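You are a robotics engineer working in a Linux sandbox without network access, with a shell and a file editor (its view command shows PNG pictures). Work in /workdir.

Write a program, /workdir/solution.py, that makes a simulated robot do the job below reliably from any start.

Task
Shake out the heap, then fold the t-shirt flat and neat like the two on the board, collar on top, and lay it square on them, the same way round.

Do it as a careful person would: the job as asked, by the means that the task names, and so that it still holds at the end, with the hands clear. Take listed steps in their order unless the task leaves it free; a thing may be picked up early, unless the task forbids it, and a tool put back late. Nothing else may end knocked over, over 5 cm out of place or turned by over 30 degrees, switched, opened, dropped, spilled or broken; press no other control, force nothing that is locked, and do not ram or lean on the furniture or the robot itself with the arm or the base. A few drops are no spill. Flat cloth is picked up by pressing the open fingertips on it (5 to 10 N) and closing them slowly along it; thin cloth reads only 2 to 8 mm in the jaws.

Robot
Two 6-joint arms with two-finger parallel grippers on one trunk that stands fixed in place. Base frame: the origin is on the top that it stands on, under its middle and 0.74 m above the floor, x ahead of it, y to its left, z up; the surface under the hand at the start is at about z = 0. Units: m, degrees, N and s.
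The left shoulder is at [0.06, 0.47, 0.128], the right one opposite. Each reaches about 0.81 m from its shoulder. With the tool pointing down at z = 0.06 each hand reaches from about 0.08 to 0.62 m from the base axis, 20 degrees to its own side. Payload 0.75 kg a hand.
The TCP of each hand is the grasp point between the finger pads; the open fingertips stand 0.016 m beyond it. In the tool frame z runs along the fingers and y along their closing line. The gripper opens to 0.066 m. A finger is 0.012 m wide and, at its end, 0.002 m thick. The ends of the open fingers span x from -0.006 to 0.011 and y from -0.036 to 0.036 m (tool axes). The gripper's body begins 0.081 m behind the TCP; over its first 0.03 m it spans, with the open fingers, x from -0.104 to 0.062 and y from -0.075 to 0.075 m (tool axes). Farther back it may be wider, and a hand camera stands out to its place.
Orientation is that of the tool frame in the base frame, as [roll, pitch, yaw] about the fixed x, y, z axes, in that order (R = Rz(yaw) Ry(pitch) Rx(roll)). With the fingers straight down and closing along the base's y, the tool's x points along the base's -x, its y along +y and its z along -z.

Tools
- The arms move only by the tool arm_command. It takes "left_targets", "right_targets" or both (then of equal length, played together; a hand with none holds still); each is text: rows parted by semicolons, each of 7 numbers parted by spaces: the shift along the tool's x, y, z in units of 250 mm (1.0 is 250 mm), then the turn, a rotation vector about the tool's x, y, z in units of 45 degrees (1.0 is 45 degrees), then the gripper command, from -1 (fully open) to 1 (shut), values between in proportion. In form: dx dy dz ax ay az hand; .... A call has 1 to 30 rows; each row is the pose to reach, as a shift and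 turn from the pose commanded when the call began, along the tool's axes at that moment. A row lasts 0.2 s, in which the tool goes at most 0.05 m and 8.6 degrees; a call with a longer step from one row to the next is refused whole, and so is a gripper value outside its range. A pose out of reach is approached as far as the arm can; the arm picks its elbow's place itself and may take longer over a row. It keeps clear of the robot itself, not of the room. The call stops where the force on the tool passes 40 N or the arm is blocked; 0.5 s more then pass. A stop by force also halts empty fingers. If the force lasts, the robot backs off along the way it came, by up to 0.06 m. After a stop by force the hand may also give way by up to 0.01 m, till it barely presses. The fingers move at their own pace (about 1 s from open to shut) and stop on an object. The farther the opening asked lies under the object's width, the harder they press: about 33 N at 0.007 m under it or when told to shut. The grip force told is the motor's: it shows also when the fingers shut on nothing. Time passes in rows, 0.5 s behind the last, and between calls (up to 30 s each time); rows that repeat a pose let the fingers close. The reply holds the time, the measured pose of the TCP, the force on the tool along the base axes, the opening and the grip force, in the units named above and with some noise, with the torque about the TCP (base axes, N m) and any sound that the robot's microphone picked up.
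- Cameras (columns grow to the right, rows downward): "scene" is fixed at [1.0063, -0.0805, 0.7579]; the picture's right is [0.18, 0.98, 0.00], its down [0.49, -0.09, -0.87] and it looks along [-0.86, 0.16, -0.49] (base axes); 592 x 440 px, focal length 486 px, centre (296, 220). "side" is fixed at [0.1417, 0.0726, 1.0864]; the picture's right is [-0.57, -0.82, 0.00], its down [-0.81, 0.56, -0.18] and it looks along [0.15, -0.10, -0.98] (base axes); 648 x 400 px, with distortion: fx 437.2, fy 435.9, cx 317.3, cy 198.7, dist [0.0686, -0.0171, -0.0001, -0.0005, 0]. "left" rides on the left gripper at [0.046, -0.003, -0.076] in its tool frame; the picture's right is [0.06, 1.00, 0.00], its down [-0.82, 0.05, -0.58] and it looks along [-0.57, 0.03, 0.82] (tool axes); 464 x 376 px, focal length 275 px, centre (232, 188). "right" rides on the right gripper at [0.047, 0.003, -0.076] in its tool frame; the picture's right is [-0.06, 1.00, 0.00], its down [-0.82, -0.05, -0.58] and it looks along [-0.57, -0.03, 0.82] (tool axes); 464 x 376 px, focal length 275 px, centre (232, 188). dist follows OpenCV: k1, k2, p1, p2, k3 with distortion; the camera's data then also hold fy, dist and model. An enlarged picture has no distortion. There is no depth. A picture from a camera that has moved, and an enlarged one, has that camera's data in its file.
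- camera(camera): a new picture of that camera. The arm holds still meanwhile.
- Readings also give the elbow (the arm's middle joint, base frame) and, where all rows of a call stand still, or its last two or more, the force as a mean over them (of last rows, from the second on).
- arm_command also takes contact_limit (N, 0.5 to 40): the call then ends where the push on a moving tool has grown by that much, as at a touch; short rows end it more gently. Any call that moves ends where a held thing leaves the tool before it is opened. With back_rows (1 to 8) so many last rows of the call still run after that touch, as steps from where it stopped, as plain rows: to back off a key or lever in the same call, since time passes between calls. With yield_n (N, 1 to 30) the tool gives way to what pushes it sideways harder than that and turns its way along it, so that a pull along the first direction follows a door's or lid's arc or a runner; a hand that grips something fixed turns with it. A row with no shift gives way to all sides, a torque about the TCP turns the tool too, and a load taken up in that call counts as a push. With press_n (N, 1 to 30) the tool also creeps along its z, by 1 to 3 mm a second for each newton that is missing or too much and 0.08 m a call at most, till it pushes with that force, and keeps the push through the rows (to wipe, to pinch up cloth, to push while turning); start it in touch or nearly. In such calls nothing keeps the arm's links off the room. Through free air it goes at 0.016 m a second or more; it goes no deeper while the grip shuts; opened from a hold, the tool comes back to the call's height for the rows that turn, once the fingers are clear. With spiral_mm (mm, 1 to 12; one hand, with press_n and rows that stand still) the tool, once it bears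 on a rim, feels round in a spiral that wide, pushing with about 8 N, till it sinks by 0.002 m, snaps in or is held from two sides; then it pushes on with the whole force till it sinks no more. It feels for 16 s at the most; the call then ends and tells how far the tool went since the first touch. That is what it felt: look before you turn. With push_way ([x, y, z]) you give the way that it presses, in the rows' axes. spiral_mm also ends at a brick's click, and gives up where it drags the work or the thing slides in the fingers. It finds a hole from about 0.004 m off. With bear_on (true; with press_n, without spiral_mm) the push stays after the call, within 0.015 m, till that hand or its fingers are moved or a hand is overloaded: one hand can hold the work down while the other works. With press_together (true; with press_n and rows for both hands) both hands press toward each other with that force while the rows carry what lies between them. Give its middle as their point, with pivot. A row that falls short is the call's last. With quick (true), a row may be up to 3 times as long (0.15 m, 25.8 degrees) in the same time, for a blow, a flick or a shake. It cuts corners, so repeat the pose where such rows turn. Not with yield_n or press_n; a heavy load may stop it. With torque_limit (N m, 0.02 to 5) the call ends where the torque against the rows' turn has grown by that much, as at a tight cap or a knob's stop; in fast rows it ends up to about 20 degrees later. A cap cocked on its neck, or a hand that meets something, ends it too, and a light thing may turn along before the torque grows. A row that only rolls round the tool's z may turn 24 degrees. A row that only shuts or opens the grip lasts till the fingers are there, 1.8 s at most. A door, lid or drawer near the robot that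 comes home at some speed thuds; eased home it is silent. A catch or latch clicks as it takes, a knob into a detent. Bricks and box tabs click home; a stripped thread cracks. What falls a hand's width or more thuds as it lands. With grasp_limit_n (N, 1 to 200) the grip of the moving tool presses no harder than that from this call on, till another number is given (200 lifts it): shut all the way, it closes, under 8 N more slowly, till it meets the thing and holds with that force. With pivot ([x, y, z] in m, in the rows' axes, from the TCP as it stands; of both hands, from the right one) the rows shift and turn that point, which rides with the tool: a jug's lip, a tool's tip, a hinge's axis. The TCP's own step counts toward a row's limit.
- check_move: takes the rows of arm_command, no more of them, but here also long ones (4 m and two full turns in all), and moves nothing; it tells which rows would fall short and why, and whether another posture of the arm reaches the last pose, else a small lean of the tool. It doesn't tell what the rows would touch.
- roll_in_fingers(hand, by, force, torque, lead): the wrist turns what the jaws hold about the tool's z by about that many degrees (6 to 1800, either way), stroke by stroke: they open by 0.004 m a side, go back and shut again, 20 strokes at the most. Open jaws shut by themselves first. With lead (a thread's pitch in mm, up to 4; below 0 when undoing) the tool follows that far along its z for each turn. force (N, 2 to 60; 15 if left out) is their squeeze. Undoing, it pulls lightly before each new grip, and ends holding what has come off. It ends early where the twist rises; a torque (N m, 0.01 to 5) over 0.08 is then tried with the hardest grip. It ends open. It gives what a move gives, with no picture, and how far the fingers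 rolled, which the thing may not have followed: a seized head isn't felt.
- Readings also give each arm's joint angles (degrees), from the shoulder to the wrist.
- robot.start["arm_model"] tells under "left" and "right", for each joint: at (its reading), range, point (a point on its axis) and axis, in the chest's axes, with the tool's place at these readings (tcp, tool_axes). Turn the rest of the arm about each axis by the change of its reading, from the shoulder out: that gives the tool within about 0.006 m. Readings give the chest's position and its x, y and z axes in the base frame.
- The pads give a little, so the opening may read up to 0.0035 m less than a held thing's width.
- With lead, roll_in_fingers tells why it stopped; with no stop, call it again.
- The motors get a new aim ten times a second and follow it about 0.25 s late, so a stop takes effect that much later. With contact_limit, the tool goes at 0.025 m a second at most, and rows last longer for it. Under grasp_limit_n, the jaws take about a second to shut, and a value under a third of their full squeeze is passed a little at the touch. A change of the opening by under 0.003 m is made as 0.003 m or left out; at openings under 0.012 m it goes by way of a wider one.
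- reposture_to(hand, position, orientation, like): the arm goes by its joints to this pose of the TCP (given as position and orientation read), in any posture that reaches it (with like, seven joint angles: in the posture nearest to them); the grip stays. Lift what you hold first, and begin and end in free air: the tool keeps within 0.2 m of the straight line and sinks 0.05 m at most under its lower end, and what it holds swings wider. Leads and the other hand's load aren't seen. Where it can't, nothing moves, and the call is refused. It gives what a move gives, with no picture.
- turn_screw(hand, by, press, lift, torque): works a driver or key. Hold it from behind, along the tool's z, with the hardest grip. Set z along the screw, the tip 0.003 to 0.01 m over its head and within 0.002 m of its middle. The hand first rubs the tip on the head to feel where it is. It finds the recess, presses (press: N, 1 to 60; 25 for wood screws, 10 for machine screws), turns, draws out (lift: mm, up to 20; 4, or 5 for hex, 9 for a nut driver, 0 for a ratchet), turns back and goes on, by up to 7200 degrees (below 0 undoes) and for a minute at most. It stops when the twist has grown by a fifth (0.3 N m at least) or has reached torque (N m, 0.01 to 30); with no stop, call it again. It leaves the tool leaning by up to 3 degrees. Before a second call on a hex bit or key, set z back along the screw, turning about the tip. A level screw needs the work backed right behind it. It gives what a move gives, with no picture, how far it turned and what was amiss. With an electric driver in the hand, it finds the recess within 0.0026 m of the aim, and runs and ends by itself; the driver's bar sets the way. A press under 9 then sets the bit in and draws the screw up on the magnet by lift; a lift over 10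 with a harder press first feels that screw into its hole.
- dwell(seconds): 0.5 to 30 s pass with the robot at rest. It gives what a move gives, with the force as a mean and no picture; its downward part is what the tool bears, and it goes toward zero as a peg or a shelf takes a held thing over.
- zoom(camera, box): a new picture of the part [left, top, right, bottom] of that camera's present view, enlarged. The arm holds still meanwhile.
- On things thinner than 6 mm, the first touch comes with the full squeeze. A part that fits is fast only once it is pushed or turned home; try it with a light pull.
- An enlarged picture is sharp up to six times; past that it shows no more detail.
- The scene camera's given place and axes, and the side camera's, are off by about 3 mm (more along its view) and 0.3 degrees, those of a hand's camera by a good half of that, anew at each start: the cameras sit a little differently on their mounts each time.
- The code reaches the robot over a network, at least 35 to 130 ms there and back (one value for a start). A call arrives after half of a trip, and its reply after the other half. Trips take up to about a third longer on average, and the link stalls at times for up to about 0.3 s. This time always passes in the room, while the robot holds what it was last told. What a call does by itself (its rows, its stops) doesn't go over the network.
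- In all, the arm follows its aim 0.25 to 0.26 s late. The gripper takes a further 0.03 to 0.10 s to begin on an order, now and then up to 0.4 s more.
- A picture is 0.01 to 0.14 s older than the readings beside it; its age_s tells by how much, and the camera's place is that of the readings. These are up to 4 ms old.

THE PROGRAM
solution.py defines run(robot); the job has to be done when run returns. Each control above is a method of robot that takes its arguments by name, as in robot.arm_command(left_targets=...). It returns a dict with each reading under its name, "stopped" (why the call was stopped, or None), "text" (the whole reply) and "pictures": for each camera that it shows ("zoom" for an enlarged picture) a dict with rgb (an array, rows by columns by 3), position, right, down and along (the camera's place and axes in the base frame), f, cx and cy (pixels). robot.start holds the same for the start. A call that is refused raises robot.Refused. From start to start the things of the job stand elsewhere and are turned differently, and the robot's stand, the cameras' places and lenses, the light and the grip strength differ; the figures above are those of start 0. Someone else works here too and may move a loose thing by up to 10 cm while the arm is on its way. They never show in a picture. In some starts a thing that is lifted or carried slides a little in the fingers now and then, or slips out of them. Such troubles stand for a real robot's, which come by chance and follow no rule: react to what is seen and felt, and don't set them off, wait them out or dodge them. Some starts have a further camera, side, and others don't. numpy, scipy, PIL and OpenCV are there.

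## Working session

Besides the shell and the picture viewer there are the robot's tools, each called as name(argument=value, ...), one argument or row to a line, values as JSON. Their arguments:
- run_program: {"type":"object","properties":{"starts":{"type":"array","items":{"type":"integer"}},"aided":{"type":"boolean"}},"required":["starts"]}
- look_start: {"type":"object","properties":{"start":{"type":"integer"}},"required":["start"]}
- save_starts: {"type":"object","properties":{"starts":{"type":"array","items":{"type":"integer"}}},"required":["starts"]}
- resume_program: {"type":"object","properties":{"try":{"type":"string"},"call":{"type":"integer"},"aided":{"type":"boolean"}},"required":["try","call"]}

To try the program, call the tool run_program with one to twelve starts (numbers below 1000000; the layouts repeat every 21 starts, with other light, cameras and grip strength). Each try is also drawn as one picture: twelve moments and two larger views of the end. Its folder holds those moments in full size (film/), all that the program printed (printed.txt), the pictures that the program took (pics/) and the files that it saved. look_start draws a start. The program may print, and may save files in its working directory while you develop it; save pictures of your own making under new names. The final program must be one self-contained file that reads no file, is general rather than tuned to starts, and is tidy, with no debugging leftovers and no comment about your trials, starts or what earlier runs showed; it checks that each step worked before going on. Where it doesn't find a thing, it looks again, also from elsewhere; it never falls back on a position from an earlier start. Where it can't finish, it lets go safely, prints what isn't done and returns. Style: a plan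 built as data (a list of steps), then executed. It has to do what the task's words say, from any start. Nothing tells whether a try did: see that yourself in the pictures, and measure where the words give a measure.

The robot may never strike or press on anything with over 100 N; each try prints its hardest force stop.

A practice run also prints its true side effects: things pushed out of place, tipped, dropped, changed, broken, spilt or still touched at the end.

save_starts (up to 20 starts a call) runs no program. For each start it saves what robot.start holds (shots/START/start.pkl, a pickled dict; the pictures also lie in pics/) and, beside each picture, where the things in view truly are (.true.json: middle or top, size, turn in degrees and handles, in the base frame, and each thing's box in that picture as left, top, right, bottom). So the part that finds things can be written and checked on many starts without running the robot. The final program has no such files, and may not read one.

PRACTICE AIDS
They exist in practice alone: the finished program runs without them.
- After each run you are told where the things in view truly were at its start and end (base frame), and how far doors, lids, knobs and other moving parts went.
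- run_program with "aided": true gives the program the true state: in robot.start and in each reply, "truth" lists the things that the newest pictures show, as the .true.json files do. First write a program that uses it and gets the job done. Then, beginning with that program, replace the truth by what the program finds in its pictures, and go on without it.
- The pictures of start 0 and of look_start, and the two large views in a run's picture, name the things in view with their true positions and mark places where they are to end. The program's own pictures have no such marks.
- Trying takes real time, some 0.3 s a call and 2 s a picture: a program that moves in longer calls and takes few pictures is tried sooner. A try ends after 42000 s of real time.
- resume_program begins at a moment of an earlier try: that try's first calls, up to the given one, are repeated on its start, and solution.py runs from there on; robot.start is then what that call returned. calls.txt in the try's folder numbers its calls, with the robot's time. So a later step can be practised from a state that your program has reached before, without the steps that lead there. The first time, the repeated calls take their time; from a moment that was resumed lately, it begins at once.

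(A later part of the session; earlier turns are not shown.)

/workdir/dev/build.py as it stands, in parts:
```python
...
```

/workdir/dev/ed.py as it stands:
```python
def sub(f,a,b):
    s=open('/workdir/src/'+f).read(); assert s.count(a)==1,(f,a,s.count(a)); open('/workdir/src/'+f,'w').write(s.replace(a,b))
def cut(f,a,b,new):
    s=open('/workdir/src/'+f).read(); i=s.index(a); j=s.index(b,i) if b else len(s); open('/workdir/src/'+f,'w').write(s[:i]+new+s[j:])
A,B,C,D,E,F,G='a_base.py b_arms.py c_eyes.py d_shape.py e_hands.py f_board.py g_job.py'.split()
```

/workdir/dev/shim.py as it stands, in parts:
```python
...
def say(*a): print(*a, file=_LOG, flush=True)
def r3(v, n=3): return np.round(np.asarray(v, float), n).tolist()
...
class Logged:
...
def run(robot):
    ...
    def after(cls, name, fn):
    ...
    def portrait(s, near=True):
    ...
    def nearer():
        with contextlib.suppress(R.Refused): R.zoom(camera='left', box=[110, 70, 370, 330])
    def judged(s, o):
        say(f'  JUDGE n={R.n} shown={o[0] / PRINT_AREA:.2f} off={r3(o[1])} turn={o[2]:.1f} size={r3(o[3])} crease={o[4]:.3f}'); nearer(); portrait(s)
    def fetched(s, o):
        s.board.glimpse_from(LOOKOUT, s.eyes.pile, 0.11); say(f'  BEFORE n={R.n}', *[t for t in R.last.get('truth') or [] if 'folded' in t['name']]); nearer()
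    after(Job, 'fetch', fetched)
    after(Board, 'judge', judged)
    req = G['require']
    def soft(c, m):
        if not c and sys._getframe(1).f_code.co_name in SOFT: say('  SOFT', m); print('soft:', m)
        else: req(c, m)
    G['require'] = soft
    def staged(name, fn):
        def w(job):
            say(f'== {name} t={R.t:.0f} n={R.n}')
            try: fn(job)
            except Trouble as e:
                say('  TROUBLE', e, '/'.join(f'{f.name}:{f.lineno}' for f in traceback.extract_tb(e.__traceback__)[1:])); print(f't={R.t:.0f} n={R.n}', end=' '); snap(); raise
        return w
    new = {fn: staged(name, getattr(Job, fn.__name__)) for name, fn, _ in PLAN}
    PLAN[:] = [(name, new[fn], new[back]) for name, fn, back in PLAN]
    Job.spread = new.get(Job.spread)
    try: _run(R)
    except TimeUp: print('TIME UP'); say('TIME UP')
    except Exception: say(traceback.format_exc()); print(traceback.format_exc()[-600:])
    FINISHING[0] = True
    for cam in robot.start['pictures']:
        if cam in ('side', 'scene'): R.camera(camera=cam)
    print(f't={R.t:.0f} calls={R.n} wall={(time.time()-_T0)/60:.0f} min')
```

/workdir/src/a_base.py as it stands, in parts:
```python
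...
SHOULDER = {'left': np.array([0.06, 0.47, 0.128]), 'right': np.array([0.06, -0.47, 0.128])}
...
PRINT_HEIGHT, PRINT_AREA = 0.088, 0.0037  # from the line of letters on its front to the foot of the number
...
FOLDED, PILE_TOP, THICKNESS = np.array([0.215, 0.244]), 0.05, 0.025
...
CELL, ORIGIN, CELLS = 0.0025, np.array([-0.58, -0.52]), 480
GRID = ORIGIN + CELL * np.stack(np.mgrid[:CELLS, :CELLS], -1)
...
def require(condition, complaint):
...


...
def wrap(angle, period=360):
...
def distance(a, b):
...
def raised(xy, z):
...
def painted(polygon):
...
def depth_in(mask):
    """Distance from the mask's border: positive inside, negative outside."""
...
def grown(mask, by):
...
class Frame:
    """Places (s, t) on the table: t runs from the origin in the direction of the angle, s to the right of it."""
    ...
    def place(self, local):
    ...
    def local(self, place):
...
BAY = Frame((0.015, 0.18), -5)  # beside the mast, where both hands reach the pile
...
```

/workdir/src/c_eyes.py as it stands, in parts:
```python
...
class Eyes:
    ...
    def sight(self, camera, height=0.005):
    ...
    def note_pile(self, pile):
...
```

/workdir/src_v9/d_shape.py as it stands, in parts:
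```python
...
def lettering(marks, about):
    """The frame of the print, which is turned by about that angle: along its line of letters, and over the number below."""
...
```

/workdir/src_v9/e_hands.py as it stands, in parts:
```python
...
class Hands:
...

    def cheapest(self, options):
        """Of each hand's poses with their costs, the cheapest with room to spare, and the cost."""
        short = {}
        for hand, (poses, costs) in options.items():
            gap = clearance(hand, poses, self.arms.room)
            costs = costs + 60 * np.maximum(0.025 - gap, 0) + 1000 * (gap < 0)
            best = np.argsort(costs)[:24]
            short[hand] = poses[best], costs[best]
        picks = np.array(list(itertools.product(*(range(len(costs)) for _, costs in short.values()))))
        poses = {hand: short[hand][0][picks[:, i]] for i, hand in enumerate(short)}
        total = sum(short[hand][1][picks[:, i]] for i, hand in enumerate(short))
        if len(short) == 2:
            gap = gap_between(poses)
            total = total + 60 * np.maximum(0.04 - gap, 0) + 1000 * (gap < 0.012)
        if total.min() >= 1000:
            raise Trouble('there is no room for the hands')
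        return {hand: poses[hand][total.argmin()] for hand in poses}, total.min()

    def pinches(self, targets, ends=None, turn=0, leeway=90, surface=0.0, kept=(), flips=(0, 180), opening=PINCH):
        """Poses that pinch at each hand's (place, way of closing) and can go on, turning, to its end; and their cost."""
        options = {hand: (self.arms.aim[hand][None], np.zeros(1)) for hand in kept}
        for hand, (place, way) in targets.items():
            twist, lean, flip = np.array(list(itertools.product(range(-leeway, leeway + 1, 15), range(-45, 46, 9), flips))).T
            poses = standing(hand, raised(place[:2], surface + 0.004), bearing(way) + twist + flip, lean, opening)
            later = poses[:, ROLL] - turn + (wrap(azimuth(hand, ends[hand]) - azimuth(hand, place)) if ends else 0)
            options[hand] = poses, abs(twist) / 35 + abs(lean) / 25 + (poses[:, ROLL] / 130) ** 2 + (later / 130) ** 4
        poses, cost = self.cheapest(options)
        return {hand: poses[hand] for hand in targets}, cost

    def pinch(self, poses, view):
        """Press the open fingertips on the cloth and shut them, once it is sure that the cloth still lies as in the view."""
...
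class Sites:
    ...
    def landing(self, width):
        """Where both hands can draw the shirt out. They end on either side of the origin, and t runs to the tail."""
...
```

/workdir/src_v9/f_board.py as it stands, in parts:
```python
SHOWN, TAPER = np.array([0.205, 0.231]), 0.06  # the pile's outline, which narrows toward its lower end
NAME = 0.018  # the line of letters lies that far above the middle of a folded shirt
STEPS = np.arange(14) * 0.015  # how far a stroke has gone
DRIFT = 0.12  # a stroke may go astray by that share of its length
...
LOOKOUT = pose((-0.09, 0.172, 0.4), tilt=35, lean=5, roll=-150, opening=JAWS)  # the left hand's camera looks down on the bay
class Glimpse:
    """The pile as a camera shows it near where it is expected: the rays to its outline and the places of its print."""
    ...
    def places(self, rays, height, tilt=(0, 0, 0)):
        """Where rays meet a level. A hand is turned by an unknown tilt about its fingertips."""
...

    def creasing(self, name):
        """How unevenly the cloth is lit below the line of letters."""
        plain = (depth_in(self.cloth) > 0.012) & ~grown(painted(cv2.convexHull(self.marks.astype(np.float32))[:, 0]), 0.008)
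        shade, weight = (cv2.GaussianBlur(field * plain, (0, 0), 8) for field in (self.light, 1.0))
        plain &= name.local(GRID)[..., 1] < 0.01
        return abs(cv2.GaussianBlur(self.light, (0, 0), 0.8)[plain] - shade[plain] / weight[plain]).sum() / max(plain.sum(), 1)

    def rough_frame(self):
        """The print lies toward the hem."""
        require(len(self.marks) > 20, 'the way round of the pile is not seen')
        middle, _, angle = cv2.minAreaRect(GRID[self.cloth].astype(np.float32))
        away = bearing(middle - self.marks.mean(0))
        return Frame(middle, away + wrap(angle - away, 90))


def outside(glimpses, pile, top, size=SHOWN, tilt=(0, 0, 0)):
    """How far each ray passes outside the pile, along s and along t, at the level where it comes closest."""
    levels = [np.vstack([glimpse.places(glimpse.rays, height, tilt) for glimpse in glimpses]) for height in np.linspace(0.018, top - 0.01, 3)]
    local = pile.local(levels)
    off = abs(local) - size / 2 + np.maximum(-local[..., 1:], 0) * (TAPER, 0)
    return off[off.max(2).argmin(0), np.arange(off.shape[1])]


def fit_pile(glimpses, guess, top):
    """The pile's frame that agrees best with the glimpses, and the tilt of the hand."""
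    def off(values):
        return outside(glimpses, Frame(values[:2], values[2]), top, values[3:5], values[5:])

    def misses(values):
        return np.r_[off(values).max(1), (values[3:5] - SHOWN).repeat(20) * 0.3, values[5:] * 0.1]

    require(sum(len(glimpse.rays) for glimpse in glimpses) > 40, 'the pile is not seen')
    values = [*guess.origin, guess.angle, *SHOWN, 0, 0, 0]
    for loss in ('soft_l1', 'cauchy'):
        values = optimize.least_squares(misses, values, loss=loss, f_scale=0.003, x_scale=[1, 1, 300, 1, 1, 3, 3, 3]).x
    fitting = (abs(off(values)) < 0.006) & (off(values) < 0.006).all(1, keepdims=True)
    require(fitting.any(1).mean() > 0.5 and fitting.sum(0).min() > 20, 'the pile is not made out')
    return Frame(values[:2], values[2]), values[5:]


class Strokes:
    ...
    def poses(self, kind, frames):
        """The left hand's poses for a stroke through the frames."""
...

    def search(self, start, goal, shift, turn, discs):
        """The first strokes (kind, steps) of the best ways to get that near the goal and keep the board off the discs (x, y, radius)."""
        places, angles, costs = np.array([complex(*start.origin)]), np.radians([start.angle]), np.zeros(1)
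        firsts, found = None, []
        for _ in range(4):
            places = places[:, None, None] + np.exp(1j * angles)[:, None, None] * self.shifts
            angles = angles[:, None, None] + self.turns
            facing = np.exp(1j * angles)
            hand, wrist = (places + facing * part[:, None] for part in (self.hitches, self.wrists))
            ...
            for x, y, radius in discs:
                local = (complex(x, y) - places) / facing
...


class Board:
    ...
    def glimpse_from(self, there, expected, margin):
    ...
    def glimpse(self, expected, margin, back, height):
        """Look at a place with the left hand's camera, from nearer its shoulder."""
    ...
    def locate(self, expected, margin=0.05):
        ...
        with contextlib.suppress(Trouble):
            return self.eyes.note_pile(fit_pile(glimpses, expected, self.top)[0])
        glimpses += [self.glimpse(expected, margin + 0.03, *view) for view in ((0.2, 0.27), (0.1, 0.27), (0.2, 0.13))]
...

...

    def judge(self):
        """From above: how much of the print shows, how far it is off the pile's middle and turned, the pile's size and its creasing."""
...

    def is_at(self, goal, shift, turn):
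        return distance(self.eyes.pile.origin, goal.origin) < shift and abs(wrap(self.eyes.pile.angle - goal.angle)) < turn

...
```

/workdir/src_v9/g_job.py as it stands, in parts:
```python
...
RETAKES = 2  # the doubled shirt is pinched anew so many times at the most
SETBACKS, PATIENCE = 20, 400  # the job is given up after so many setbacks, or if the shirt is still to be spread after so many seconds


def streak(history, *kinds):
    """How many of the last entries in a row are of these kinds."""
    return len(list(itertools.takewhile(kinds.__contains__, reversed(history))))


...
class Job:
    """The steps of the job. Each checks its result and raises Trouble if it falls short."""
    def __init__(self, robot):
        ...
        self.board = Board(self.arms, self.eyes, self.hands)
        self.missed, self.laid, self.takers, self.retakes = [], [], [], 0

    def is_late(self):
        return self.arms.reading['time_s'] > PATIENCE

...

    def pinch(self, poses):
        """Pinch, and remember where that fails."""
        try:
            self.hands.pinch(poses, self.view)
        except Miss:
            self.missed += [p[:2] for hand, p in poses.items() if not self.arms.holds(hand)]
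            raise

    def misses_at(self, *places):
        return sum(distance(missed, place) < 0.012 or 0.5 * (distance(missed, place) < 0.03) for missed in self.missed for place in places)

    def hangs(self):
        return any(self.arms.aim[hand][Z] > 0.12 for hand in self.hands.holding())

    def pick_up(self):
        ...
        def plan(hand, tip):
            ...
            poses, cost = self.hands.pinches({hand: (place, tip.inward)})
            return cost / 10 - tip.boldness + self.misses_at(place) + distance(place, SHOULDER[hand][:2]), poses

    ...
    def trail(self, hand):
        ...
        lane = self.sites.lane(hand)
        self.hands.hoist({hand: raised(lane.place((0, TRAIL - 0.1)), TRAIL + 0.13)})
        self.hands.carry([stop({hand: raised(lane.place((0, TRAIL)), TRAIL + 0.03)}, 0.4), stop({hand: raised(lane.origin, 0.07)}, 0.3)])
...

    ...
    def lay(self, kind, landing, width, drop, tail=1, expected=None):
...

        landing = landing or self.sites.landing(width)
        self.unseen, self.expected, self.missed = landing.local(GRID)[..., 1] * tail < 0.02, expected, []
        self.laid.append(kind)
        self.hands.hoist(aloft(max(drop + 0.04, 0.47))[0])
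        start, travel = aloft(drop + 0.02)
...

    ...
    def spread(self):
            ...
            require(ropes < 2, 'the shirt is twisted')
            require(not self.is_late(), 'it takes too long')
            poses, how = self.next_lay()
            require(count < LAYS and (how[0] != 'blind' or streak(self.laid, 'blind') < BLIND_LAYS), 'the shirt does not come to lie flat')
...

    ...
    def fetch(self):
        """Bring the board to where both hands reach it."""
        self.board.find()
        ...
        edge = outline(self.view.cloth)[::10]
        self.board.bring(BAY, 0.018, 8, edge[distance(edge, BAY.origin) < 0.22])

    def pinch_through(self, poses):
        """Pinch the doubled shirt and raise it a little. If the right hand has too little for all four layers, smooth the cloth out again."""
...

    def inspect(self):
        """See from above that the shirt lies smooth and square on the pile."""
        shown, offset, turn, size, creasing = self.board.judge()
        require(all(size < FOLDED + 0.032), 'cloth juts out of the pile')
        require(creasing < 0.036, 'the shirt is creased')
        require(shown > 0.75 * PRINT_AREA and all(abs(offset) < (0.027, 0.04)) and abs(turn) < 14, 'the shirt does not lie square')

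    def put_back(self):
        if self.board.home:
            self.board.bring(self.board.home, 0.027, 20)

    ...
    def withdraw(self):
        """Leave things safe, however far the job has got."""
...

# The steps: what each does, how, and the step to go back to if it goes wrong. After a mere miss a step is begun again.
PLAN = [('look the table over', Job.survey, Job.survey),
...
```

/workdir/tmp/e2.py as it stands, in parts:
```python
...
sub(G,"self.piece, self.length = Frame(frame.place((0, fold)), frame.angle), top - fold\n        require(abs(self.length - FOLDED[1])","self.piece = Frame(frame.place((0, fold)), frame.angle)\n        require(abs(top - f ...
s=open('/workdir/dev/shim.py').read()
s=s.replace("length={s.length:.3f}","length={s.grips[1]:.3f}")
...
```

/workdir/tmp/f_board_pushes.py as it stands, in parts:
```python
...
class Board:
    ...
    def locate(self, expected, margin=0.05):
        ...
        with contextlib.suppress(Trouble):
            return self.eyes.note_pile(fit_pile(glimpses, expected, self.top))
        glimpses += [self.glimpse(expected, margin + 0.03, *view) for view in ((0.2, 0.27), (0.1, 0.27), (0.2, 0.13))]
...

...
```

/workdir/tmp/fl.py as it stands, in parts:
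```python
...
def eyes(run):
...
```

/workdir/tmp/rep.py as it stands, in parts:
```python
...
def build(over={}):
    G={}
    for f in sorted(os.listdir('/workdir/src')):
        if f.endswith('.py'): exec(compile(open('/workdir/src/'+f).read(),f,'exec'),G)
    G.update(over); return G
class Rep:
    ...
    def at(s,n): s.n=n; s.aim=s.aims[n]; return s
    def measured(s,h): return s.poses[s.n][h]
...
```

View /workdir/tmp/o.png

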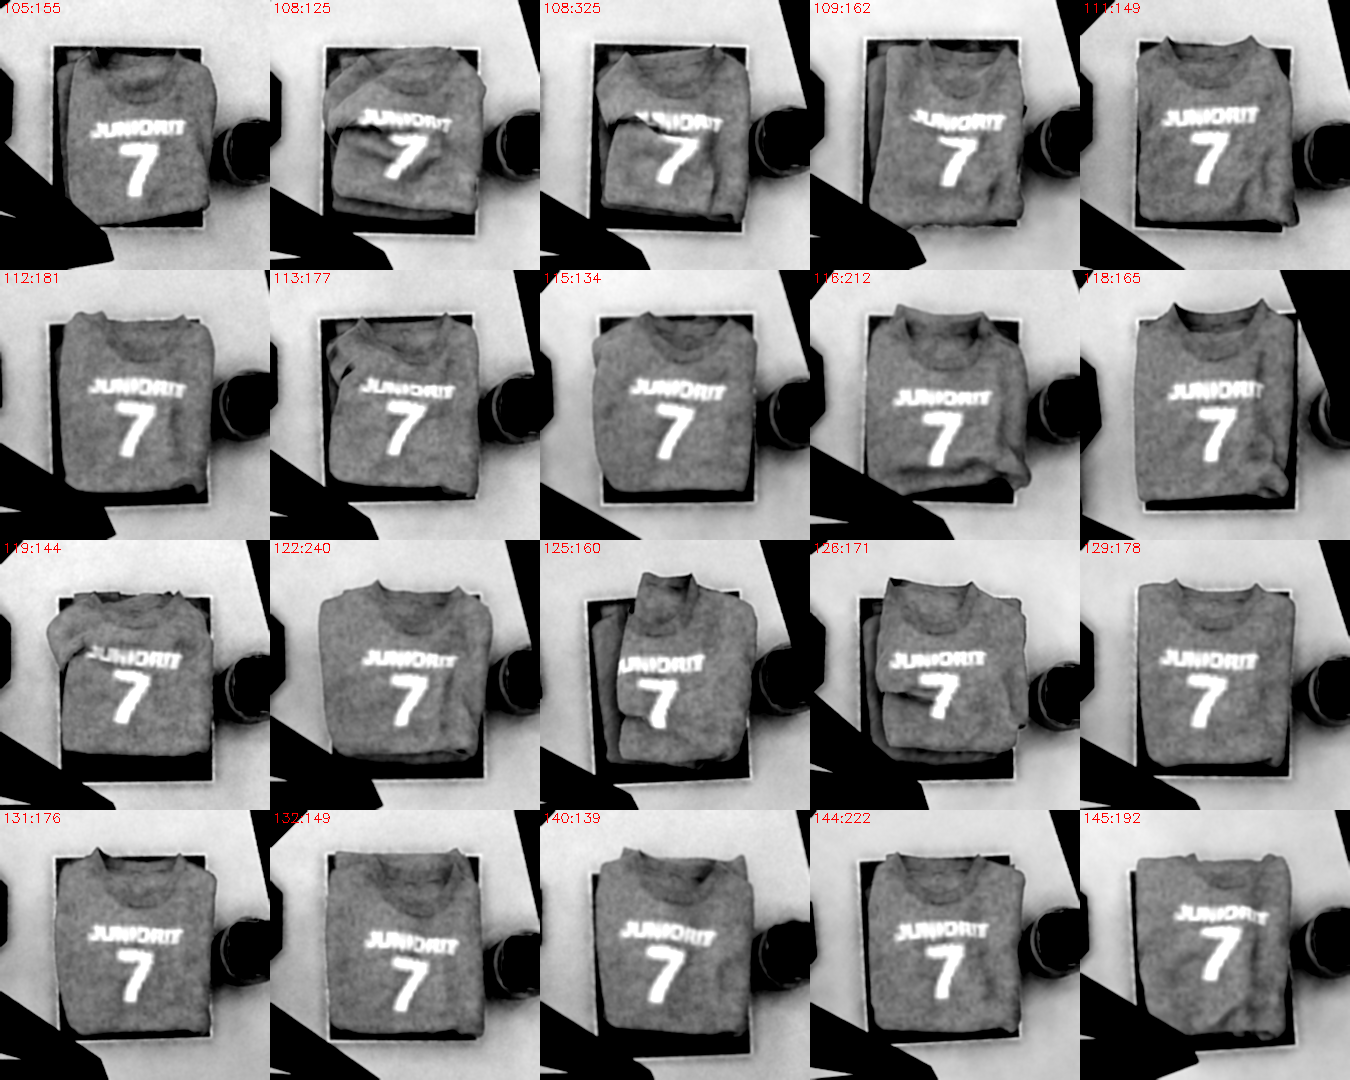

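```bash
cd /workdir; cat > tmp/e20.py <<'E'
from ed import *
# judge v2
sub(F,"NAME = 0.018  # the line of letters lies that far above the middle of a folded shirt\n","NAME = np.array([-0.007, 0.005])  # where the line of letters lies on the folded shirts\n")
cut(F,"    def creasing(self, name):","    def rough_frame","")
sub(F,'''def outside(glimpses''','''class Portrait:
    """The pile's top shirt from above: its outline, the frame of its print, and the signs of creases. A pleat makes the
    print shorter or bows its line of letters, and a crumpled shirt is unevenly lit."""

    def __init__(self, glimpse, angle, top):
        require(len(glimpse.marks) * CELL ** 2 > PRINT_AREA / 2, 'the front of the shirt does not show')
        marks = glimpse.places(raised(glimpse.marks, top - 0.005) - glimpse.eye, top)
        self.name, self.edge = lettering(marks, angle), glimpse.places(glimpse.rays, top - 0.013)
        s, t = self.name.local(marks).T
        self.shrinkage, self.bow = PRINT_HEIGHT + np.percentile(t, 1), np.polyfit(s / 0.06, t, 2, w=t > -0.016)[0]
        plain = (depth_in(glimpse.cloth) > 0.012) & ~grown(painted(cv2.convexHull(glimpse.marks.astype(np.float32))[:, 0]), 0.008)
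        shade, weight = (cv2.GaussianBlur(field * plain, (0, 0), 8) for field in (glimpse.light, 1.0))
        plain &= self.name.local(GRID)[..., 1] < 0.01
        self.mottle = abs(cv2.GaussianBlur(glimpse.light, (0, 0), 0.8)[plain] - shade[plain] / weight[plain]).sum() / max(plain.sum(), 1)


def outside(glimpses''')
cut(F,"    def judge(self):","    def is_at",'''    def portrait(self):
        """Look down on the pile in the bay. The hand always stands the same way, so its camera errs the same way."""
        return Portrait(self.glimpse_from(LOOKOUT, self.eyes.pile, 0.09), self.eyes.pile.angle, self.top)

''')
sub(F,'''    """The pile's frame that agrees best with the glimpses, and the tilt of the hand."""''','''    """The pile's frame that agrees best with the glimpses, whatever the tilt of the hand."""''')
sub(F,"    return Frame(values[:2], values[2]), values[5:]\n","    return Frame(values[:2], values[2])\n")
sub(F,"return self.eyes.note_pile(fit_pile(glimpses, expected, self.top)[0])","return self.eyes.note_pile(fit_pile(glimpses, expected, self.top))")
sub(F,"        self.eyes.note_pile(fit_pile(glimpses, expected, self.top)[0])","        self.eyes.note_pile(fit_pile(glimpses, expected, self.top))")
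sub(G,'''        """Bring the board to where both hands reach it."""''','''        """Bring the board to where both hands reach it, and see how its shirts lie."""''')
sub(G,"edge[distance(edge, BAY.origin) < 0.22])\n","edge[distance(edge, BAY.origin) < 0.22])\n        self.model = self.board.portrait()\n")
cut(G,"    def inspect(self):","    def put_back",'''    def inspect(self):
        """See from above that the shirt lies smooth, and square on the one below."""
        shirt, angle = self.board.portrait(), self.eyes.pile.angle
        below = Frame(Frame(self.model.name.origin, angle).place(-NAME), angle)
        require(all(np.percentile(abs(below.local(shirt.edge)), 99, 0) < FOLDED / 2 + 0.02), 'cloth juts out of the pile')
        require(shirt.shrinkage < 0.004 and shirt.bow < 0.002 and shirt.mottle < 0.028, 'the shirt is creased')
        require(all(abs(below.local(shirt.name.origin)) < (0.018, 0.028)) and abs(wrap(shirt.name.angle - angle)) < 10, 'the shirt does not lie square')

''')
# pinch memory
cut(G,"    def pinch(self, poses):","    def hangs",'''    def pinch(self, poses):
        """Pinch, and remember the places till the shirt has come up by them."""
        self.tried += [p[:2] for p in poses.values()]
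        self.hands.pinch(poses, self.view)

    def hoist(self, places):
        self.hands.hoist(places)
        self.tried = []

    def tries_at(self, *places):
        return sum(distance(tried, place) < 0.012 or 0.5 * (distance(tried, place) < 0.03) for tried in self.tried for place in places)

''')
s=open('/workdir/src/'+G).read().replace('misses_at','tries_at').replace('self.missed, self.laid','self.tried, self.laid')
s=s.replace("self.hands.hoist({hand","self.hoist({hand").replace("self.hands.hoist(aloft","self.hoist(aloft")
open('/workdir/src/'+G,'w').write(s)
sub(G,"self.unseen, self.expected, self.missed = landing.local(GRID)[..., 1] * tail < 0.02, expected, []","self.unseen, self.expected = landing.local(GRID)[..., 1] * tail < 0.02, expected")
sub(G,"+ distance(place, SHOULDER[hand][:2]), poses","+ abs(distance(place, SHOULDER[hand][:2]) - 0.33), poses")
# pinches keep further off
sub(E,'''    def cheapest(self, options):
        """Of each hand's poses with their costs, the cheapest with room to spare, and the cost."""''','''    def cheapest(self, options, least=0):
        """Of each hand's poses with their costs, the cheapest that leave at least that gap, and the cost."""''')
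sub(E,"+ 1000 * (gap < 0)\n","+ 1000 * (gap < least)\n")
sub(E,"        poses, cost = self.cheapest(options)\n        return {hand: poses[hand] for hand in targets}, cost","        poses, cost = self.cheapest(options, 0.006)\n        return {hand: poses[hand] for hand in targets}, cost")
# time limits as data
cut(G,"SETBACKS, PATIENCE =","\n\ndef streak","SETBACKS = 25  # the job is given up after so many setbacks\n")
cut(G,"    def is_late(self):","    def search","")
sub(G,"            require(not self.is_late(), 'it takes too long')\n","")
cut(G,"# The steps: what each does",None,'''# The steps: what each does, how, the step to go back to if it goes wrong, and up to which second that is worth while.
# After a mere miss a step is begun again.
PLAN = [('look the table over', Job.survey, Job.survey, 300),
        ('make room', Job.make_room, Job.make_room, 1300),
        ('shake out the heap', Job.shake_out, Job.shake_out, 1300),
        ('spread the shirt', Job.spread, Job.shake_out, 1300),
        ('fold the shirt across', Job.fold_across, Job.spread, 1400),
        ('check the cross fold', Job.measure_piece, Job.shake_out, 1300),
        ('fetch the board', Job.fetch, Job.fetch, 1800),
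        ('fold the sides under on the pile', Job.fold_sides, Job.make_room, 1500),
        ('check the shirt on the pile', Job.inspect, Job.make_room, 1100),
        ('put the board back', Job.put_back, Job.put_back, 2000)]


def run(robot):
    job, steps, index, setbacks = Job(robot), [step for _, step, *_ in PLAN], 0, 0
    while index < len(PLAN):
        name, step, fallback, latest = PLAN[index]
        print(f"{job.arms.reading['time_s']:.0f} s: {name}")
        try:
            step(job)
            index += 1
        except Trouble as trouble:
            print(f'Could not {name}: {trouble}.')
            setbacks += 1
            if setbacks > SETBACKS or job.arms.reading['time_s'] > latest:
                break
            index = index if isinstance(trouble, Miss) else steps.index(fallback)
    job.withdraw()
    print('Not done: ' + ', '.join(name for name, *_ in PLAN[index:]) + '.' if index < len(PLAN) else 'Done.')
''')
s=open('/workdir/dev/shim.py').read()
i=s.index("    def judged(s, o):"); j=s.index("    req = G['require']")
s=s[:i]+'''    def judged(s, o):
        old = s.top == PILE_TOP
        if old: MODEL[:] = [o]; say(f'  BEFORE n={R.n}', *[t for t in R.last.get('truth') or [] if 'folded' in t['name']]); return
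        a = s.eyes.pile.angle; b = Frame(Frame(MODEL[0].name.origin, a).place(-NAME), a)
        t = f'off={r3(b.local(o.name.origin))} turn={wrap(o.name.angle - a):.1f} jut={r3(np.percentile(abs(b.local(o.edge)), 99, 0) - FOLDED / 2)} shrink={o.shrinkage:.4f} bow={o.bow:.4f} crease={o.mottle:.3f}'
        say(f'  JUDGE n={R.n} ' + t); nearer(); portrait(s)
    MODEL = []
    after(Board, 'portrait', judged)
'''+s[j:]
s=s.replace("for name, fn, _ in PLAN}","for name, fn, *_ in PLAN}").replace("[(name, new[fn], new[back]) for name, fn, back in PLAN]","[(name, new[fn], new[back], t) for name, fn, back, t in PLAN]").replace("    Job.spread = new.get(Job.spread)\n","")
open('/workdir/dev/shim.py','w').write(s)
E
PYTHONPATH=dev python tmp/e20.py && cat > tmp/jd.py <<'E'
"""jd.py RUN:lane ..: replay the judge"""
from rep import *
G=build(); globals().update({k:G[k] for k in G if k[0]!='_' and k not in ('np','cv2','project')})
for a in sys.argv[1:]:
    r,s=a.split(':'); run=f'{r}_start{s}'; R=Rep(G,run); L=open(f'/workdir/runs/{run}/log.txt').read()
    for J in re.finditer(r'JUDGE n=(\d+) (.*)',L):
        na=int(J[1])
        for m in re.finditer(r'PILE n=(\d+) (\[.*?\]) (\S+)',L):
            if int(m[1])<=na: pile=Frame(eval(m[2]),float(m[3]))
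        top=re.search(r"NOW.*own_corners.*",L[J.end():]); tz=eval(top[0][4:])['top_z'] if top else 0
        def por(n,top): R.at(n); return Portrait(Glimpse(R.eyes.sight('left',top-.005),R.eyes.tint,pile,.09,R.measured('left')[:3]),pile.angle,top)
        o=por(na,.075); t=f'{s}:{na} top={tz} shrink={o.shrinkage*1000:.1f} bow={o.bow*1000:.1f} mottle={o.mottle*1000:.0f}'
        B=[int(x) for x in re.findall(r'BEFORE n=(\d+)',L) if int(x)<na]
        if B:
            m=por(B[-1],.05); b=Frame(Frame(m.name.origin,pile.angle).place(-NAME),pile.angle)
            t+=f' off={(b.local(o.name.origin)*1000).round()} turn={wrap(o.name.angle-pile.angle):.1f} jut={((np.percentile(abs(b.local(o.edge)),99,0)-FOLDED/2)*1000).round()} camerr={(pile.local(b.origin)*1000).round()}'
        print(t)
E
cd tmp; python jd.py 026:{105,108,109,111,112,113,115,116,118,119,122,125} 027:{126,129,131,132,140,144,145}; grep -n "fit_pile\|judge\|is_late\|missed\|PATIENCE" reh.py ../sim/*.py | head -20
```

```text
105:155 top=0.089 shrink=0.2 bow=-2.0 mottle=17
108:125 top=0.109 shrink=10.6 bow=-4.0 mottle=56
108:325 top=0.104 shrink=6.0 bow=3.6 mottle=40
109:162 top=0.095 shrink=2.7 bow=6.4 mottle=29
111:149 top=0.086 shrink=1.0 bow=-0.1 mottle=26
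112:181 top=0.084 shrink=-3.0 bow=-3.2 mottle=19
113:177 top=0.096 shrink=6.7 bow=6.1 mottle=18
115:134 top=0.084 shrink=-3.1 bow=-2.1 mottle=17
116:212 top=0.089 shrink=0.2 bow=-0.3 mottle=31
118:165 top=0.085 shrink=-4.4 bow=-1.3 mottle=21
119:144 top=0.094 shrink=1.7 bow=2.7 mottle=19
122:240 top=0.086 shrink=0.9 bow=-1.6 mottle=28
125:160 top=0.099 shrink=5.2 bow=2.3 mottle=38
126:171 top=0.097 shrink=12.1 bow=-0.6 mottle=52 off=[-2. 25.] turn=9.5 jut=[21. 10.] camerr=[-20. -28.]
129:178 top=0.082 shrink=0.4 bow=0.9 mottle=18 off=[-4. 18.] turn=-5.5 jut=[ 9. 10.] camerr=[-1.  2.]
131:176 top=0.083 shrink=-0.1 bow=-0.4 mottle=15 off=[-1.  6.] turn=1.0 jut=[3. 8.] camerr=[ -5. -11.]
132:149 top=0.081 shrink=-2.7 bow=-0.4 mottle=17 off=[ 9. -6.] turn=-4.5 jut=[2. 8.] camerr=[-4. 28.]
140:139 top=0.085 shrink=-4.8 bow=-4.6 mottle=18 off=[ 2. 13.] turn=-4.0 jut=[11.  3.] camerr=[-15.  13.]
144:222 top=0.083 shrink=-1.4 bow=-3.2 mottle=17 off=[ 9. 11.] turn=1.5 jut=[10.  5.] camerr=[-6.  0.]
145:192 top=0.096 shrink=1.9 bow=-4.0 mottle=28 off=[19. 41.] turn=0.0 jut=[6. 5.] camerr=[  2. -27.]
```

```bash
cd /workdir; cat > tmp/e21.py <<'E'
from ed import *
sub(G,'''        shirt, angle = self.board.portrait(), self.eyes.pile.angle
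        below = Frame(Frame(self.model.name.origin, angle).place(-NAME), angle)
''','''        shirt, below = self.board.portrait(), Frame(self.model.name.place(-NAME), self.model.name.angle)
''')
sub(G,'''        require(all(abs(below.local(shirt.name.origin)) < (0.018, 0.028)) and abs(wrap(shirt.name.angle - angle)) < 10, 'the shirt does not lie square')''','''        require(all(abs(below.local(shirt.name.origin)) < (0.018, 0.028)), 'the shirt lies off the middle')
        require(abs(wrap(shirt.name.angle - below.angle)) < 10, 'the shirt lies askew')''')
s=open('/workdir/dev/shim.py').read().replace("a = s.eyes.pile.angle; b = Frame(Frame(MODEL[0].name.origin, a).place(-NAME), a)","a = MODEL[0].name.angle; b = Frame(MODEL[0].name.place(-NAME), a)")
open('/workdir/dev/shim.py','w').write(s)
s=open('/workdir/tmp/jd.py').read().replace("b=Frame(Frame(m.name.origin,pile.angle).place(-NAME),pile.angle)","b=Frame(m.name.place(-NAME),m.name.angle)").replace("o.name.angle-pile.angle","o.name.angle-b.angle")
open('/workdir/tmp/jd.py','w').write(s)
E
PYTHONPATH=dev python tmp/e21.py; cd tmp; python jd.py 027:{126,129,131,132,140,144,145}; cd ..; python dev/build.py dev CAP=75; cat tmp/reh.py; nproc
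```

```text
126:171 top=0.097 shrink=12.1 bow=-0.6 mottle=52 off=[-0. 24.] turn=3.0 jut=[17. 14.] camerr=[-19. -27.]
129:178 top=0.082 shrink=0.4 bow=0.9 mottle=18 off=[-5. 18.] turn=-2.0 jut=[5. 5.] camerr=[-1.  2.]
131:176 top=0.083 shrink=-0.1 bow=-0.4 mottle=15 off=[-1.  6.] turn=-3.0 jut=[3. 8.] camerr=[ -5. -10.]
132:149 top=0.081 shrink=-2.7 bow=-0.4 mottle=17 off=[ 9. -6.] turn=-6.0 jut=[ 1. 11.] camerr=[-4. 28.]
140:139 top=0.085 shrink=-4.8 bow=-4.6 mottle=18 off=[ 2. 12.] turn=-5.0 jut=[11.  4.] camerr=[-15.  13.]
144:222 top=0.083 shrink=-1.4 bow=-3.2 mottle=17 off=[ 9. 11.] turn=0.0 jut=[12.  7.] camerr=[-6.  0.]
145:192 top=0.096 shrink=1.9 bow=-4.0 mottle=28 off=[22. 39.] turn=-4.0 jut=[11. 11.] camerr=[  2. -27.]
1718 lines
"""rehearse all motions of fold stage without cloth"""
import sys,pickle,time,traceback,os; os.environ['OPENBLAS_NUM_THREADS']='1'; sys.path[:0]=['/workdir/sim']
from h import build
import numpy as np
PILES=[(-.30,.14,29),(-.215,.145,53),(-.22,.17,58),(-.24,.16,37),(-.34,.15,41),(-.27,.21,50),(-.27,.16,28),(-.33,.2,38),(-.27,.086,50),(-.3,.17,56),(-.3,.2,20),(-.3,.16,24),(-.28,.235,25),(-.29,.07,57),(-.24,.157,53),(-.2,.1,50),(-.27,.22,73),(-.34,.19,55),(-.255,.23,48),(-.33,.17,48),(-.31,.22,18)]
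MODE=os.environ.get('MODE','cloth board'); NOISE=float(os.environ.get('NOISE',1))
class Rob:
    def __init__(s,n): s.start=pickle.load(open(f"/workdir/shots/{n}/start.pkl",'rb'))
    def camera(s,camera): return s.start
def one(n):
    G=build(eval(os.environ.get('OVER','{}'))); out=[]; globals().update({k:G[k] for k in('Frame','HANDS','Trouble')})
    job=G['Job'](Rob(n)); A=job.arms; job.hands.park=lambda *a:0; job.survey(); del job.hands.park; S=job.sites; worst=[9,'']; room0=A.room; rows_n=[0]
    def send(rows,options):
        allr={h:rows.get(h,np.tile(A.aim[h],(len(next(iter(rows.values()))),1))) for h in HANDS}; rows_n[0]+=len(allr['left'])+1.5
        for nm,g in [(h,G['clearance'](h,rows[h],A.room)) for h in rows]+[('gap',G['gap_between'](allr))]:
            if g.min()<worst[0]: p=allr.get(nm,allr['left'])[g.argmin()]; worst[:]=g.min(),f"{nm[0]}:{[f.name for f in traceback.extract_stack()[-4:-2]]}{p[:3].round(2)}{p[3:6].round().astype(int)}".replace("'",'')
        for h,p in rows.items(): A.aim[h]=p[-1].copy()
        return True
    A.send=send; A.measured=lambda h:A.aim[h]; A.holds=lambda h:A.aim[h][6]==0; job.eyes.has_moved=lambda *a:False; job.eyes.look=lambda *a:type('V',(),{'cloth':0})
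    job.view=None; ch=job.hands.cheapest; why=['']
    def ch2(o):
        try: return ch(o)
        except Trouble:
            why[0]=' '.join(f"{h[0]}{p[0,:3].round(2)} {G['clearance'](h,p,A.room).max()*1000:.0f}/{G['clearance'](h,p,[]).max()*1000:.0f} r{abs(p[:,5]).min():.0f}" for h,(p,c) in o.items()); raise
    job.hands.cheapest=ch2
    rg=np.random.RandomState(n); x,y,a=PILES[n%21]; B=job.board; strokes=[0]
    def locate(e,m=0): job.eyes.note_pile(Frame(e.origin+rg.normal(0,.005,2)*NOISE,e.angle+rg.normal(0,2)*NOISE)); strokes[0]+=1; job.hands.park()
    B.locate=locate; B.rim_place=lambda h,z:job.eyes.pile.place(h); B.find=lambda:job.eyes.note_pile(Frame((x,y),a)); job.inspect=lambda:0
    class Sh(Frame):
        def __init__(s,f,up=True):
            super().__init__(f.origin+rg.normal(0,.008,2)*NOISE,f.angle+rg.normal(0,3)*NOISE); s.face_up=up
            s.marks=s.place([(u,t) for u in np.arange(-.06,.061,.004) for t in (.115,.121,.127)]+[(u,t) for u in (-.01,0,.01) for t in np.arange(.033,.1,.004)])
        def side_grips(s,side,inboard): return s.place((G['SIDE_GRIPS']+[(0,0),(-inboard,.3*inboard)])*(side,1))
    G['borders']=lambda v,f,axis,l:np.array([[-.168]*len(l),[.168]*len(l)] if axis==0 else [[-.24]*len(l),[.21]*len(l)])
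    G['span_hem']=lambda *a:True
    def stage(name,fn):
        worst[:]=9,''; rows_n[0]=0; strokes[0]=0
        try: fn(); job.hands.park(); out.append(f'{name} {worst[0]*1000:.0f}'+(worst[1] if worst[0]<0 else '')+(f' x{strokes[0]}' if strokes[0] else ''))
        except Trouble as e:
            w='/'.join([f.name for f in traceback.extract_tb(e.__traceback__)][2:5]); out.append(f'FAIL {name} {str(e)[-9:]} {w} {why[0]}'); A.aim.update({h:G['PARK'][h].copy() for h in HANDS})
    f=job.berth; hem=Frame(job.runway.place((0,.226)),job.runway.angle)
    def side(f,up):
        job.shirt=Sh(f,up); ok=[]
        for sd,ib in [(a,b) for a in (-1,1) for b in (0,.04,.08)]:
            try: job.laid=[]; ok.append(job.by_side(sd,ib))
            except Trouble: pass
        if not ok: raise Trouble('no side')
        c,poses,how=min(ok,key=lambda p:p[0]); out.append(f'{len(ok)}{how[0][0]}{how[2]:.3f}'); job.hands.pinch(poses,None); job.lay(*how)
    def hemlay():
        F=S.landing(.42); T=G['Tip']; e=((.2,0),(0,.2)); tips=[T(F.place((s,.28)),-F.axes[1],.5,e) for s in(-.15,.15)]
        c,poses,how=job.by_corners(tips,0); job.hands.pinch(poses,None); job.lay(*how)
    def mid(f):
        job.laid=['hem']; job.view=type('V',(),{'marks':np.ones(700)}); job.shirt=Sh(f); job.find_shirt=lambda:0; job.fold_across()
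    job.hands.park()
    if 'lays' in MODE:
        stage('H',hemlay); stage('Hup',lambda:side(hem,True)); stage('Hdn',lambda:side(hem,False)); stage('Bup',lambda:side(f,True)); stage('Bdn',lambda:side(f,False)); stage('HX',lambda:mid(hem))
    job.grips=np.array([.022,float(os.environ.get('GRIP',.19))]); job.measure_piece=lambda:0; job.piece=job.pocket
    if 'cloth' in MODE: stage('X',lambda:mid(f))
    job.view=type('V',(),{'cloth':G['painted'](job.pocket.place([(-.168,0),(.168,0),(.168,.08),(.212,.055),(.265,.155),(.05,.24),(-.265,.155)]))})
    if 'board' in MODE: stage('fetch',job.fetch)
    else: B.home=Frame((x,y),a); job.eyes.note_pile(Frame(G['BAY'].origin+rg.uniform(-.014,.014,2)*NOISE,G['BAY'].angle+rg.uniform(-8,8)*NOISE))
    if 'cloth' in MODE: stage('Z',lambda:(job.fold_sides(),A.move(*job.hands.release(['left']),G['leg']({'left':G['LOOKOUT']},.5,swing=True)),out.append(str((A.aim['left']-G['LOOKOUT']).round()[3:6]))))
    if 'board' in MODE: B.top=.075; stage('back',job.put_back); out.append(f'{(job.eyes.pile.origin-B.home.origin).round(3)} {job.eyes.pile.angle-B.home.angle:.0f}')
    return f'{n} '+' | '.join(out)
if __name__=='__main__':
    from multiprocessing import Pool
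    with Pool(2) as p: print('\n'.join(p.map(one,[int(a) for a in sys.argv[1:]] or range(21),1)))
2
```

```bash
cd /workdir/tmp; cat dec.py; cat sp.py | head -30; python sp.py 019 023 026 027 2>&1 | cut -c1-200 | tail -70
```

```text
"""dec.py RUN lanes[:lo:hi] : re-decide every spread step of a run with the present src/.  env OPEN=1: only those where the log had an open fit"""
from rep import *
from seq import parse,lab
import contextlib
G=build(); globals().update({k:G[k] for k in 'GRID Frame bearing distance area Shirt HANDS Trouble View wrap lookup'.split()})
def job_for(run):
    R=Rep(G,run); J=G['Job'].__new__(G['Job']); J.eyes=R.eyes; J.arms=R; J.hands=G['Hands'](R,R.eyes); J.missed=[]; J.takers=[]
    J.sites=G['Sites'](J.eyes); J.runway,J.berth,J.pocket=J.sites.runway(),J.sites.berth(),J.sites.pocket(); return J
def lane(a):
    s,*r=a.split(':'); lo,hi=map(int,r) if r else (0,999); run=f'{RUN}_start{s}' if '/' not in s else s.replace('/','_start'); TR,got,ev,W,T=parse(run); C=calls(run); J=job_for(run); A=J.arms; out=[]; laid=[]
    for j,(n,kind) in enumerate(ev):
        nxt=ev[j+1][0] if j+1<len(ev) else 9999; laid=[] if kind=='trail' else laid+[{'far':'blind','side':'right','side-':'left'}.get(kind,kind)]
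        looks=[x[0] for x in C if n<x[0]<min(nxt,n+14) and x[1]=='side' and 'find_shirt' in x[2]]
        if not looks or not lo<=looks[0]<=hi: continue
        m=looks[0]; parked=[k for k in looks if min(A.aims[k][h][2] for h in HANDS)>.2]
        aim={h:np.r_[A.aims[m][h][:6],0 if A.aims[m][h][2]<.1 else .066] for h in HANDS}
        v1=A.at(m).eyes.look(); v2=A.at(parked[0]).eyes.look() if parked else v1; A.at(m); A.aim=aim; A.holds=lambda h:A.aim[h][6]==0
        l,r=(aim[h][:2] for h in HANDS); F=Frame((l+r)/2,bearing(r-l)+90); tail=np.sign(F.local(v1.middle)[1])
        J.unseen=None if kind=='trail' else F.local(GRID)[...,1]*tail<.02; J.expected=Frame(F.place((0,.226)),F.angle) if kind=='hem' else J.berth if kind.startswith(('side','left','right')) else None; J.laid=laid
        real=J.eyes.look; J.eyes.look=lambda *a:v1 if J.hands.holding() else v2
        def park(hands=HANDS):
            for h in hands: A.aim[h]=G['PARK'][h].copy()
        J.hands.park=park; J.find_shirt(); J.eyes.look=real; why=''; poses={}
        if os.environ.get('SHUT') and (kind=='trail' or J.shirt or parked): continue
        if os.environ.get('OPEN') and not (J.shirt or parked or kind in('hem','side','side-')): continue
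        try:
            try: f,poses,_=J.by_middle(); k='MID'
            except Trouble as e:
                why=str(e)[-12:]; poses,how=J.next_lay()
                k=f'{how[0]} {how[2]:.2f}'
        except Trouble as e: k='none'
        u=parked[0] if parked and not J.hands.holding() else m; i=next(i for i,x in enumerate(C) if x[0]==u); px=int(os.environ.get('PX',230)); c=(.19,.09); w=.74
        im=top(C[i][4],c,w,px); im=np.where(im.sum(2,keepdims=True)>0,im,top(C[i+1][4],c,w,px)); im=(255*(im/255.)**.8).astype('u1').copy(); to=lambda q:(int((c[1]+w/2-q[1])/w*px),int((c[0]+w/2-q[0])/w*px))
        g=(np.arange(px)+.5)/px*w; P=np.stack(np.meshgrid(c[0]+w/2-g,c[1]+w/2-g,indexing='ij'),-1); im[abs(lookup(J.eyes.room,P))<.002]=0
        t=TR.get(u+1) or TR[max(x for x in TR if x<=u)]
        for q,col in zip(t['own_corners']+[t['neck']],[(0,255,255),(0,120,255),(255,255,0),(255,150,0),(255,255,255)]): cv2.circle(im,to(q),2,col,-1)
        if J.shirt: cv2.polylines(im,[np.array([to(J.shirt.place(q*(sg,1))) for sg in(1,-1) for q in G['BODY'][::sg]])],True,(255,255,255),1)
        for h,p in poses.items(): cv2.circle(im,to(p),6,(0,255,0) if h=='left' else (0,0,255),2)
        cv2.putText(im,f'{s}:{m} {kind}>{k}',(2,12),0,.42,(0,90,0),2); cv2.putText(im,f'{s}:{m} {kind}>{k}',(2,12),0,.42,(0,255,0),1); cv2.putText(im,why if J.shirt else '',(2,px-5),0,.38,(0,0,255),1)
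        res=' '.join(lab(t,np.r_[poses[h][:2],.005] if h in poses else got[m][h[0]]) for h in HANDS)
        out.append((im,f'{m}:{kind}>{k}[{res}]'))
    return s,out
if __name__=='__main__':
    RUN=sys.argv[1]
    from multiprocessing import Pool
    with Pool(2) as p: O=p.map(lane,sys.argv[2:],1)
    if os.environ.get('TXT'):
        for s,o in O: print(s,*[x[1] for x in o])
    cv2.imwrite('o.png',tile([x[0] for s,o in O for x in o],int(os.environ.get('N',8)))[...,::-1])
"""sp.py RUN..: each spread episode: duration and lays, by layout"""
import re,glob,sys,os,numpy as np
rows=[]
for r in sys.argv[1:]:
  for d in sorted(glob.glob(f'/workdir/runs/{r}_start*')):
    L=open(d+'/log.txt').read(); s=int(d.split('start')[1]); m=re.search(r"START (\{'name': 'shirt tub.*)",L); tub=eval(m[1]) if m else None
    if tub:
        a=np.radians(tub['yaw']); R=np.array([[np.cos(a),-np.sin(a)],[np.sin(a),np.cos(a)]]); cs=np.array([(x,y) for x in(-.155,.155) for y in(-.1175,.1175)])@R.T+tub['centre'][:2]; c=cs[np.argmax(cs[:,1])]; gap=(.62-c.sum())/2**.5
    t0=None; lays=''; eps=[]
    for l in L.splitlines():
        m=re.match(r'== (.*) t=(\d+)',l)
        if m:
            if m[1].startswith('shake') and t0 is None: t0=int(m[2]); lays=''
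            elif m[1].startswith('shake'): lays+='|'
            if m[1].startswith('fold the shirt across') and t0 is not None: eps.append(f'{int(m[2])-t0}s {lays}'); t0=None
        m=re.search(r'LAY n=\d+ t=\d+ (\w+) \((?:np.float64\()?([\d.]+)',l)
        if m: lays+=m[1][0] if not(m[1]=='hem' and float(m[2])<.28) else 'i'
    if t0 is not None: eps.append('OPEN '+lays)
    rows.append((round(gap,3) if tub else 0,s%21,f'{r}/{s}',c.round(2) if tub else '',eps))
rows.sort(key=lambda r:r[:2]); last=None
for g,l,n,c,e in rows:
    if l!=last: print(f'\nL{l} gap {g} corner {c}:',end=' '); last=l
    print(n[1:],*e,end='; ')

L1 gap 0.149 corner [ 0.5  -0.09]: 23/85 126s bbhrh OPEN |||||||||||||||||||; 27/127 137s bbhbbh 64s bh 66s bh 71s bh; 
L2 gap 0.152 corner [ 0.5  -0.09]: 19/65 425s bhrlllhbhbbbhll|bh; 23/86 97s bbbh; 
L14 gap 0.155 corner [ 0.49 -0.09]: 19/77 86s bbh; 26/119 91s bbh; 27/140 95s bbh; 
L13 gap 0.156 corner [ 0.52 -0.12]: 23/97 217s bhb|bbbirl OPEN ||||||||||||||||||; 26/118 83s bhl; 
L0 gap 0.16 corner [ 0.48 -0.09]: 26/105 127s blbhl; 27/126 156s bhlhrl; 
L15 gap 0.161 corner [ 0.52 -0.13]: 19/78 82s bbh 145s bhbbbhl; 23/99 106s bbhl; 
L16 gap 0.177 corner [ 0.44 -0.07]: 23/100 102s bhl 78s bbh; 
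L8 gap 0.179 corner [ 0.44 -0.08]: 19/71 91s bbh 288s bhbbhllllbbbh; 26/113 158s bhbbbhl; 
L19 gap 0.194 corner [ 0.39 -0.05]: 23/103 294s bhlrh|bbbbilh; 27/145 177s blrhrl; 
L10 gap 0.197 corner [ 0.38 -0.04]: 23/94 94s bhl; 26/115 111s bbbh; 27/136 OPEN bbbhrbbbirrbbi|bbb; 
L9 gap 0.198 corner [ 0.41 -0.07]: 19/72 245s bbbbbb|bbbh 119s |bbbh; 
L18 gap 0.198 corner [ 0.38 -0.04]: 19/81 99s bbbh 96s |bhl; 23/102 285s bbhlhbhl|brl; 27/144 264s bbhlrrbbbbbh; 
L9 gap 0.2 corner [ 0.41 -0.07]: 23/93 221s bhlrrhlh OPEN ; 
L5 gap 0.201 corner [ 0.39 -0.05]: 23/89 154s |bbhlrl; 27/131 134s bbbhl; 
L12 gap 0.202 corner [ 0.36 -0.03]: 23/96 110s |bbl; 
L17 gap 0.203 corner [ 0.38 -0.05]: 19/80 147s bbhrl; 23/101 220s bbbi|bbilrl OPEN ; 26/122 245s bbb|b||bbibbh; 27/143 315s bhlhrbbbbhhbiibh; 
L12 gap 0.204 corner [ 0.36 -0.03]: 19/75 OPEN bbbbbb|bbbbbhbbhbbbbbbb|bbbb; 27/138 OPEN |bil|bihlrrbbi|bbh; 
L20 gap 0.204 corner [ 0.4  -0.07]: 26/125 148s bbbbbhl OPEN bbbh; 
L7 gap 0.228 corner [ 0.38 -0.08]: 19/70 92s bhl 153s bbbbhl; 26/112 153s bbhlrh; 
L3 gap 0.234 corner [ 0.42 -0.13]: 26/108 89s bbh 124s bbbbbh; 27/129 147s bhlhrl; 
L11 gap 0.236 corner [ 0.37 -0.08]: 19/74 90s bbh 192s bbbbhlbbh 76s bbh; 26/116 197s bhrhrl; 
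L4 gap 0.243 corner [ 0.39 -0.11]: 19/67 157s bbhlll; 26/109 142s bbhlrh; 27/130 OPEN ||||||||||||||||||||; 
L6 gap 0.251 corner [ 0.4  -0.14]: 19/69 109s bhll; 26/111 94s bhl; 27/132 118s bbbbh; 
```

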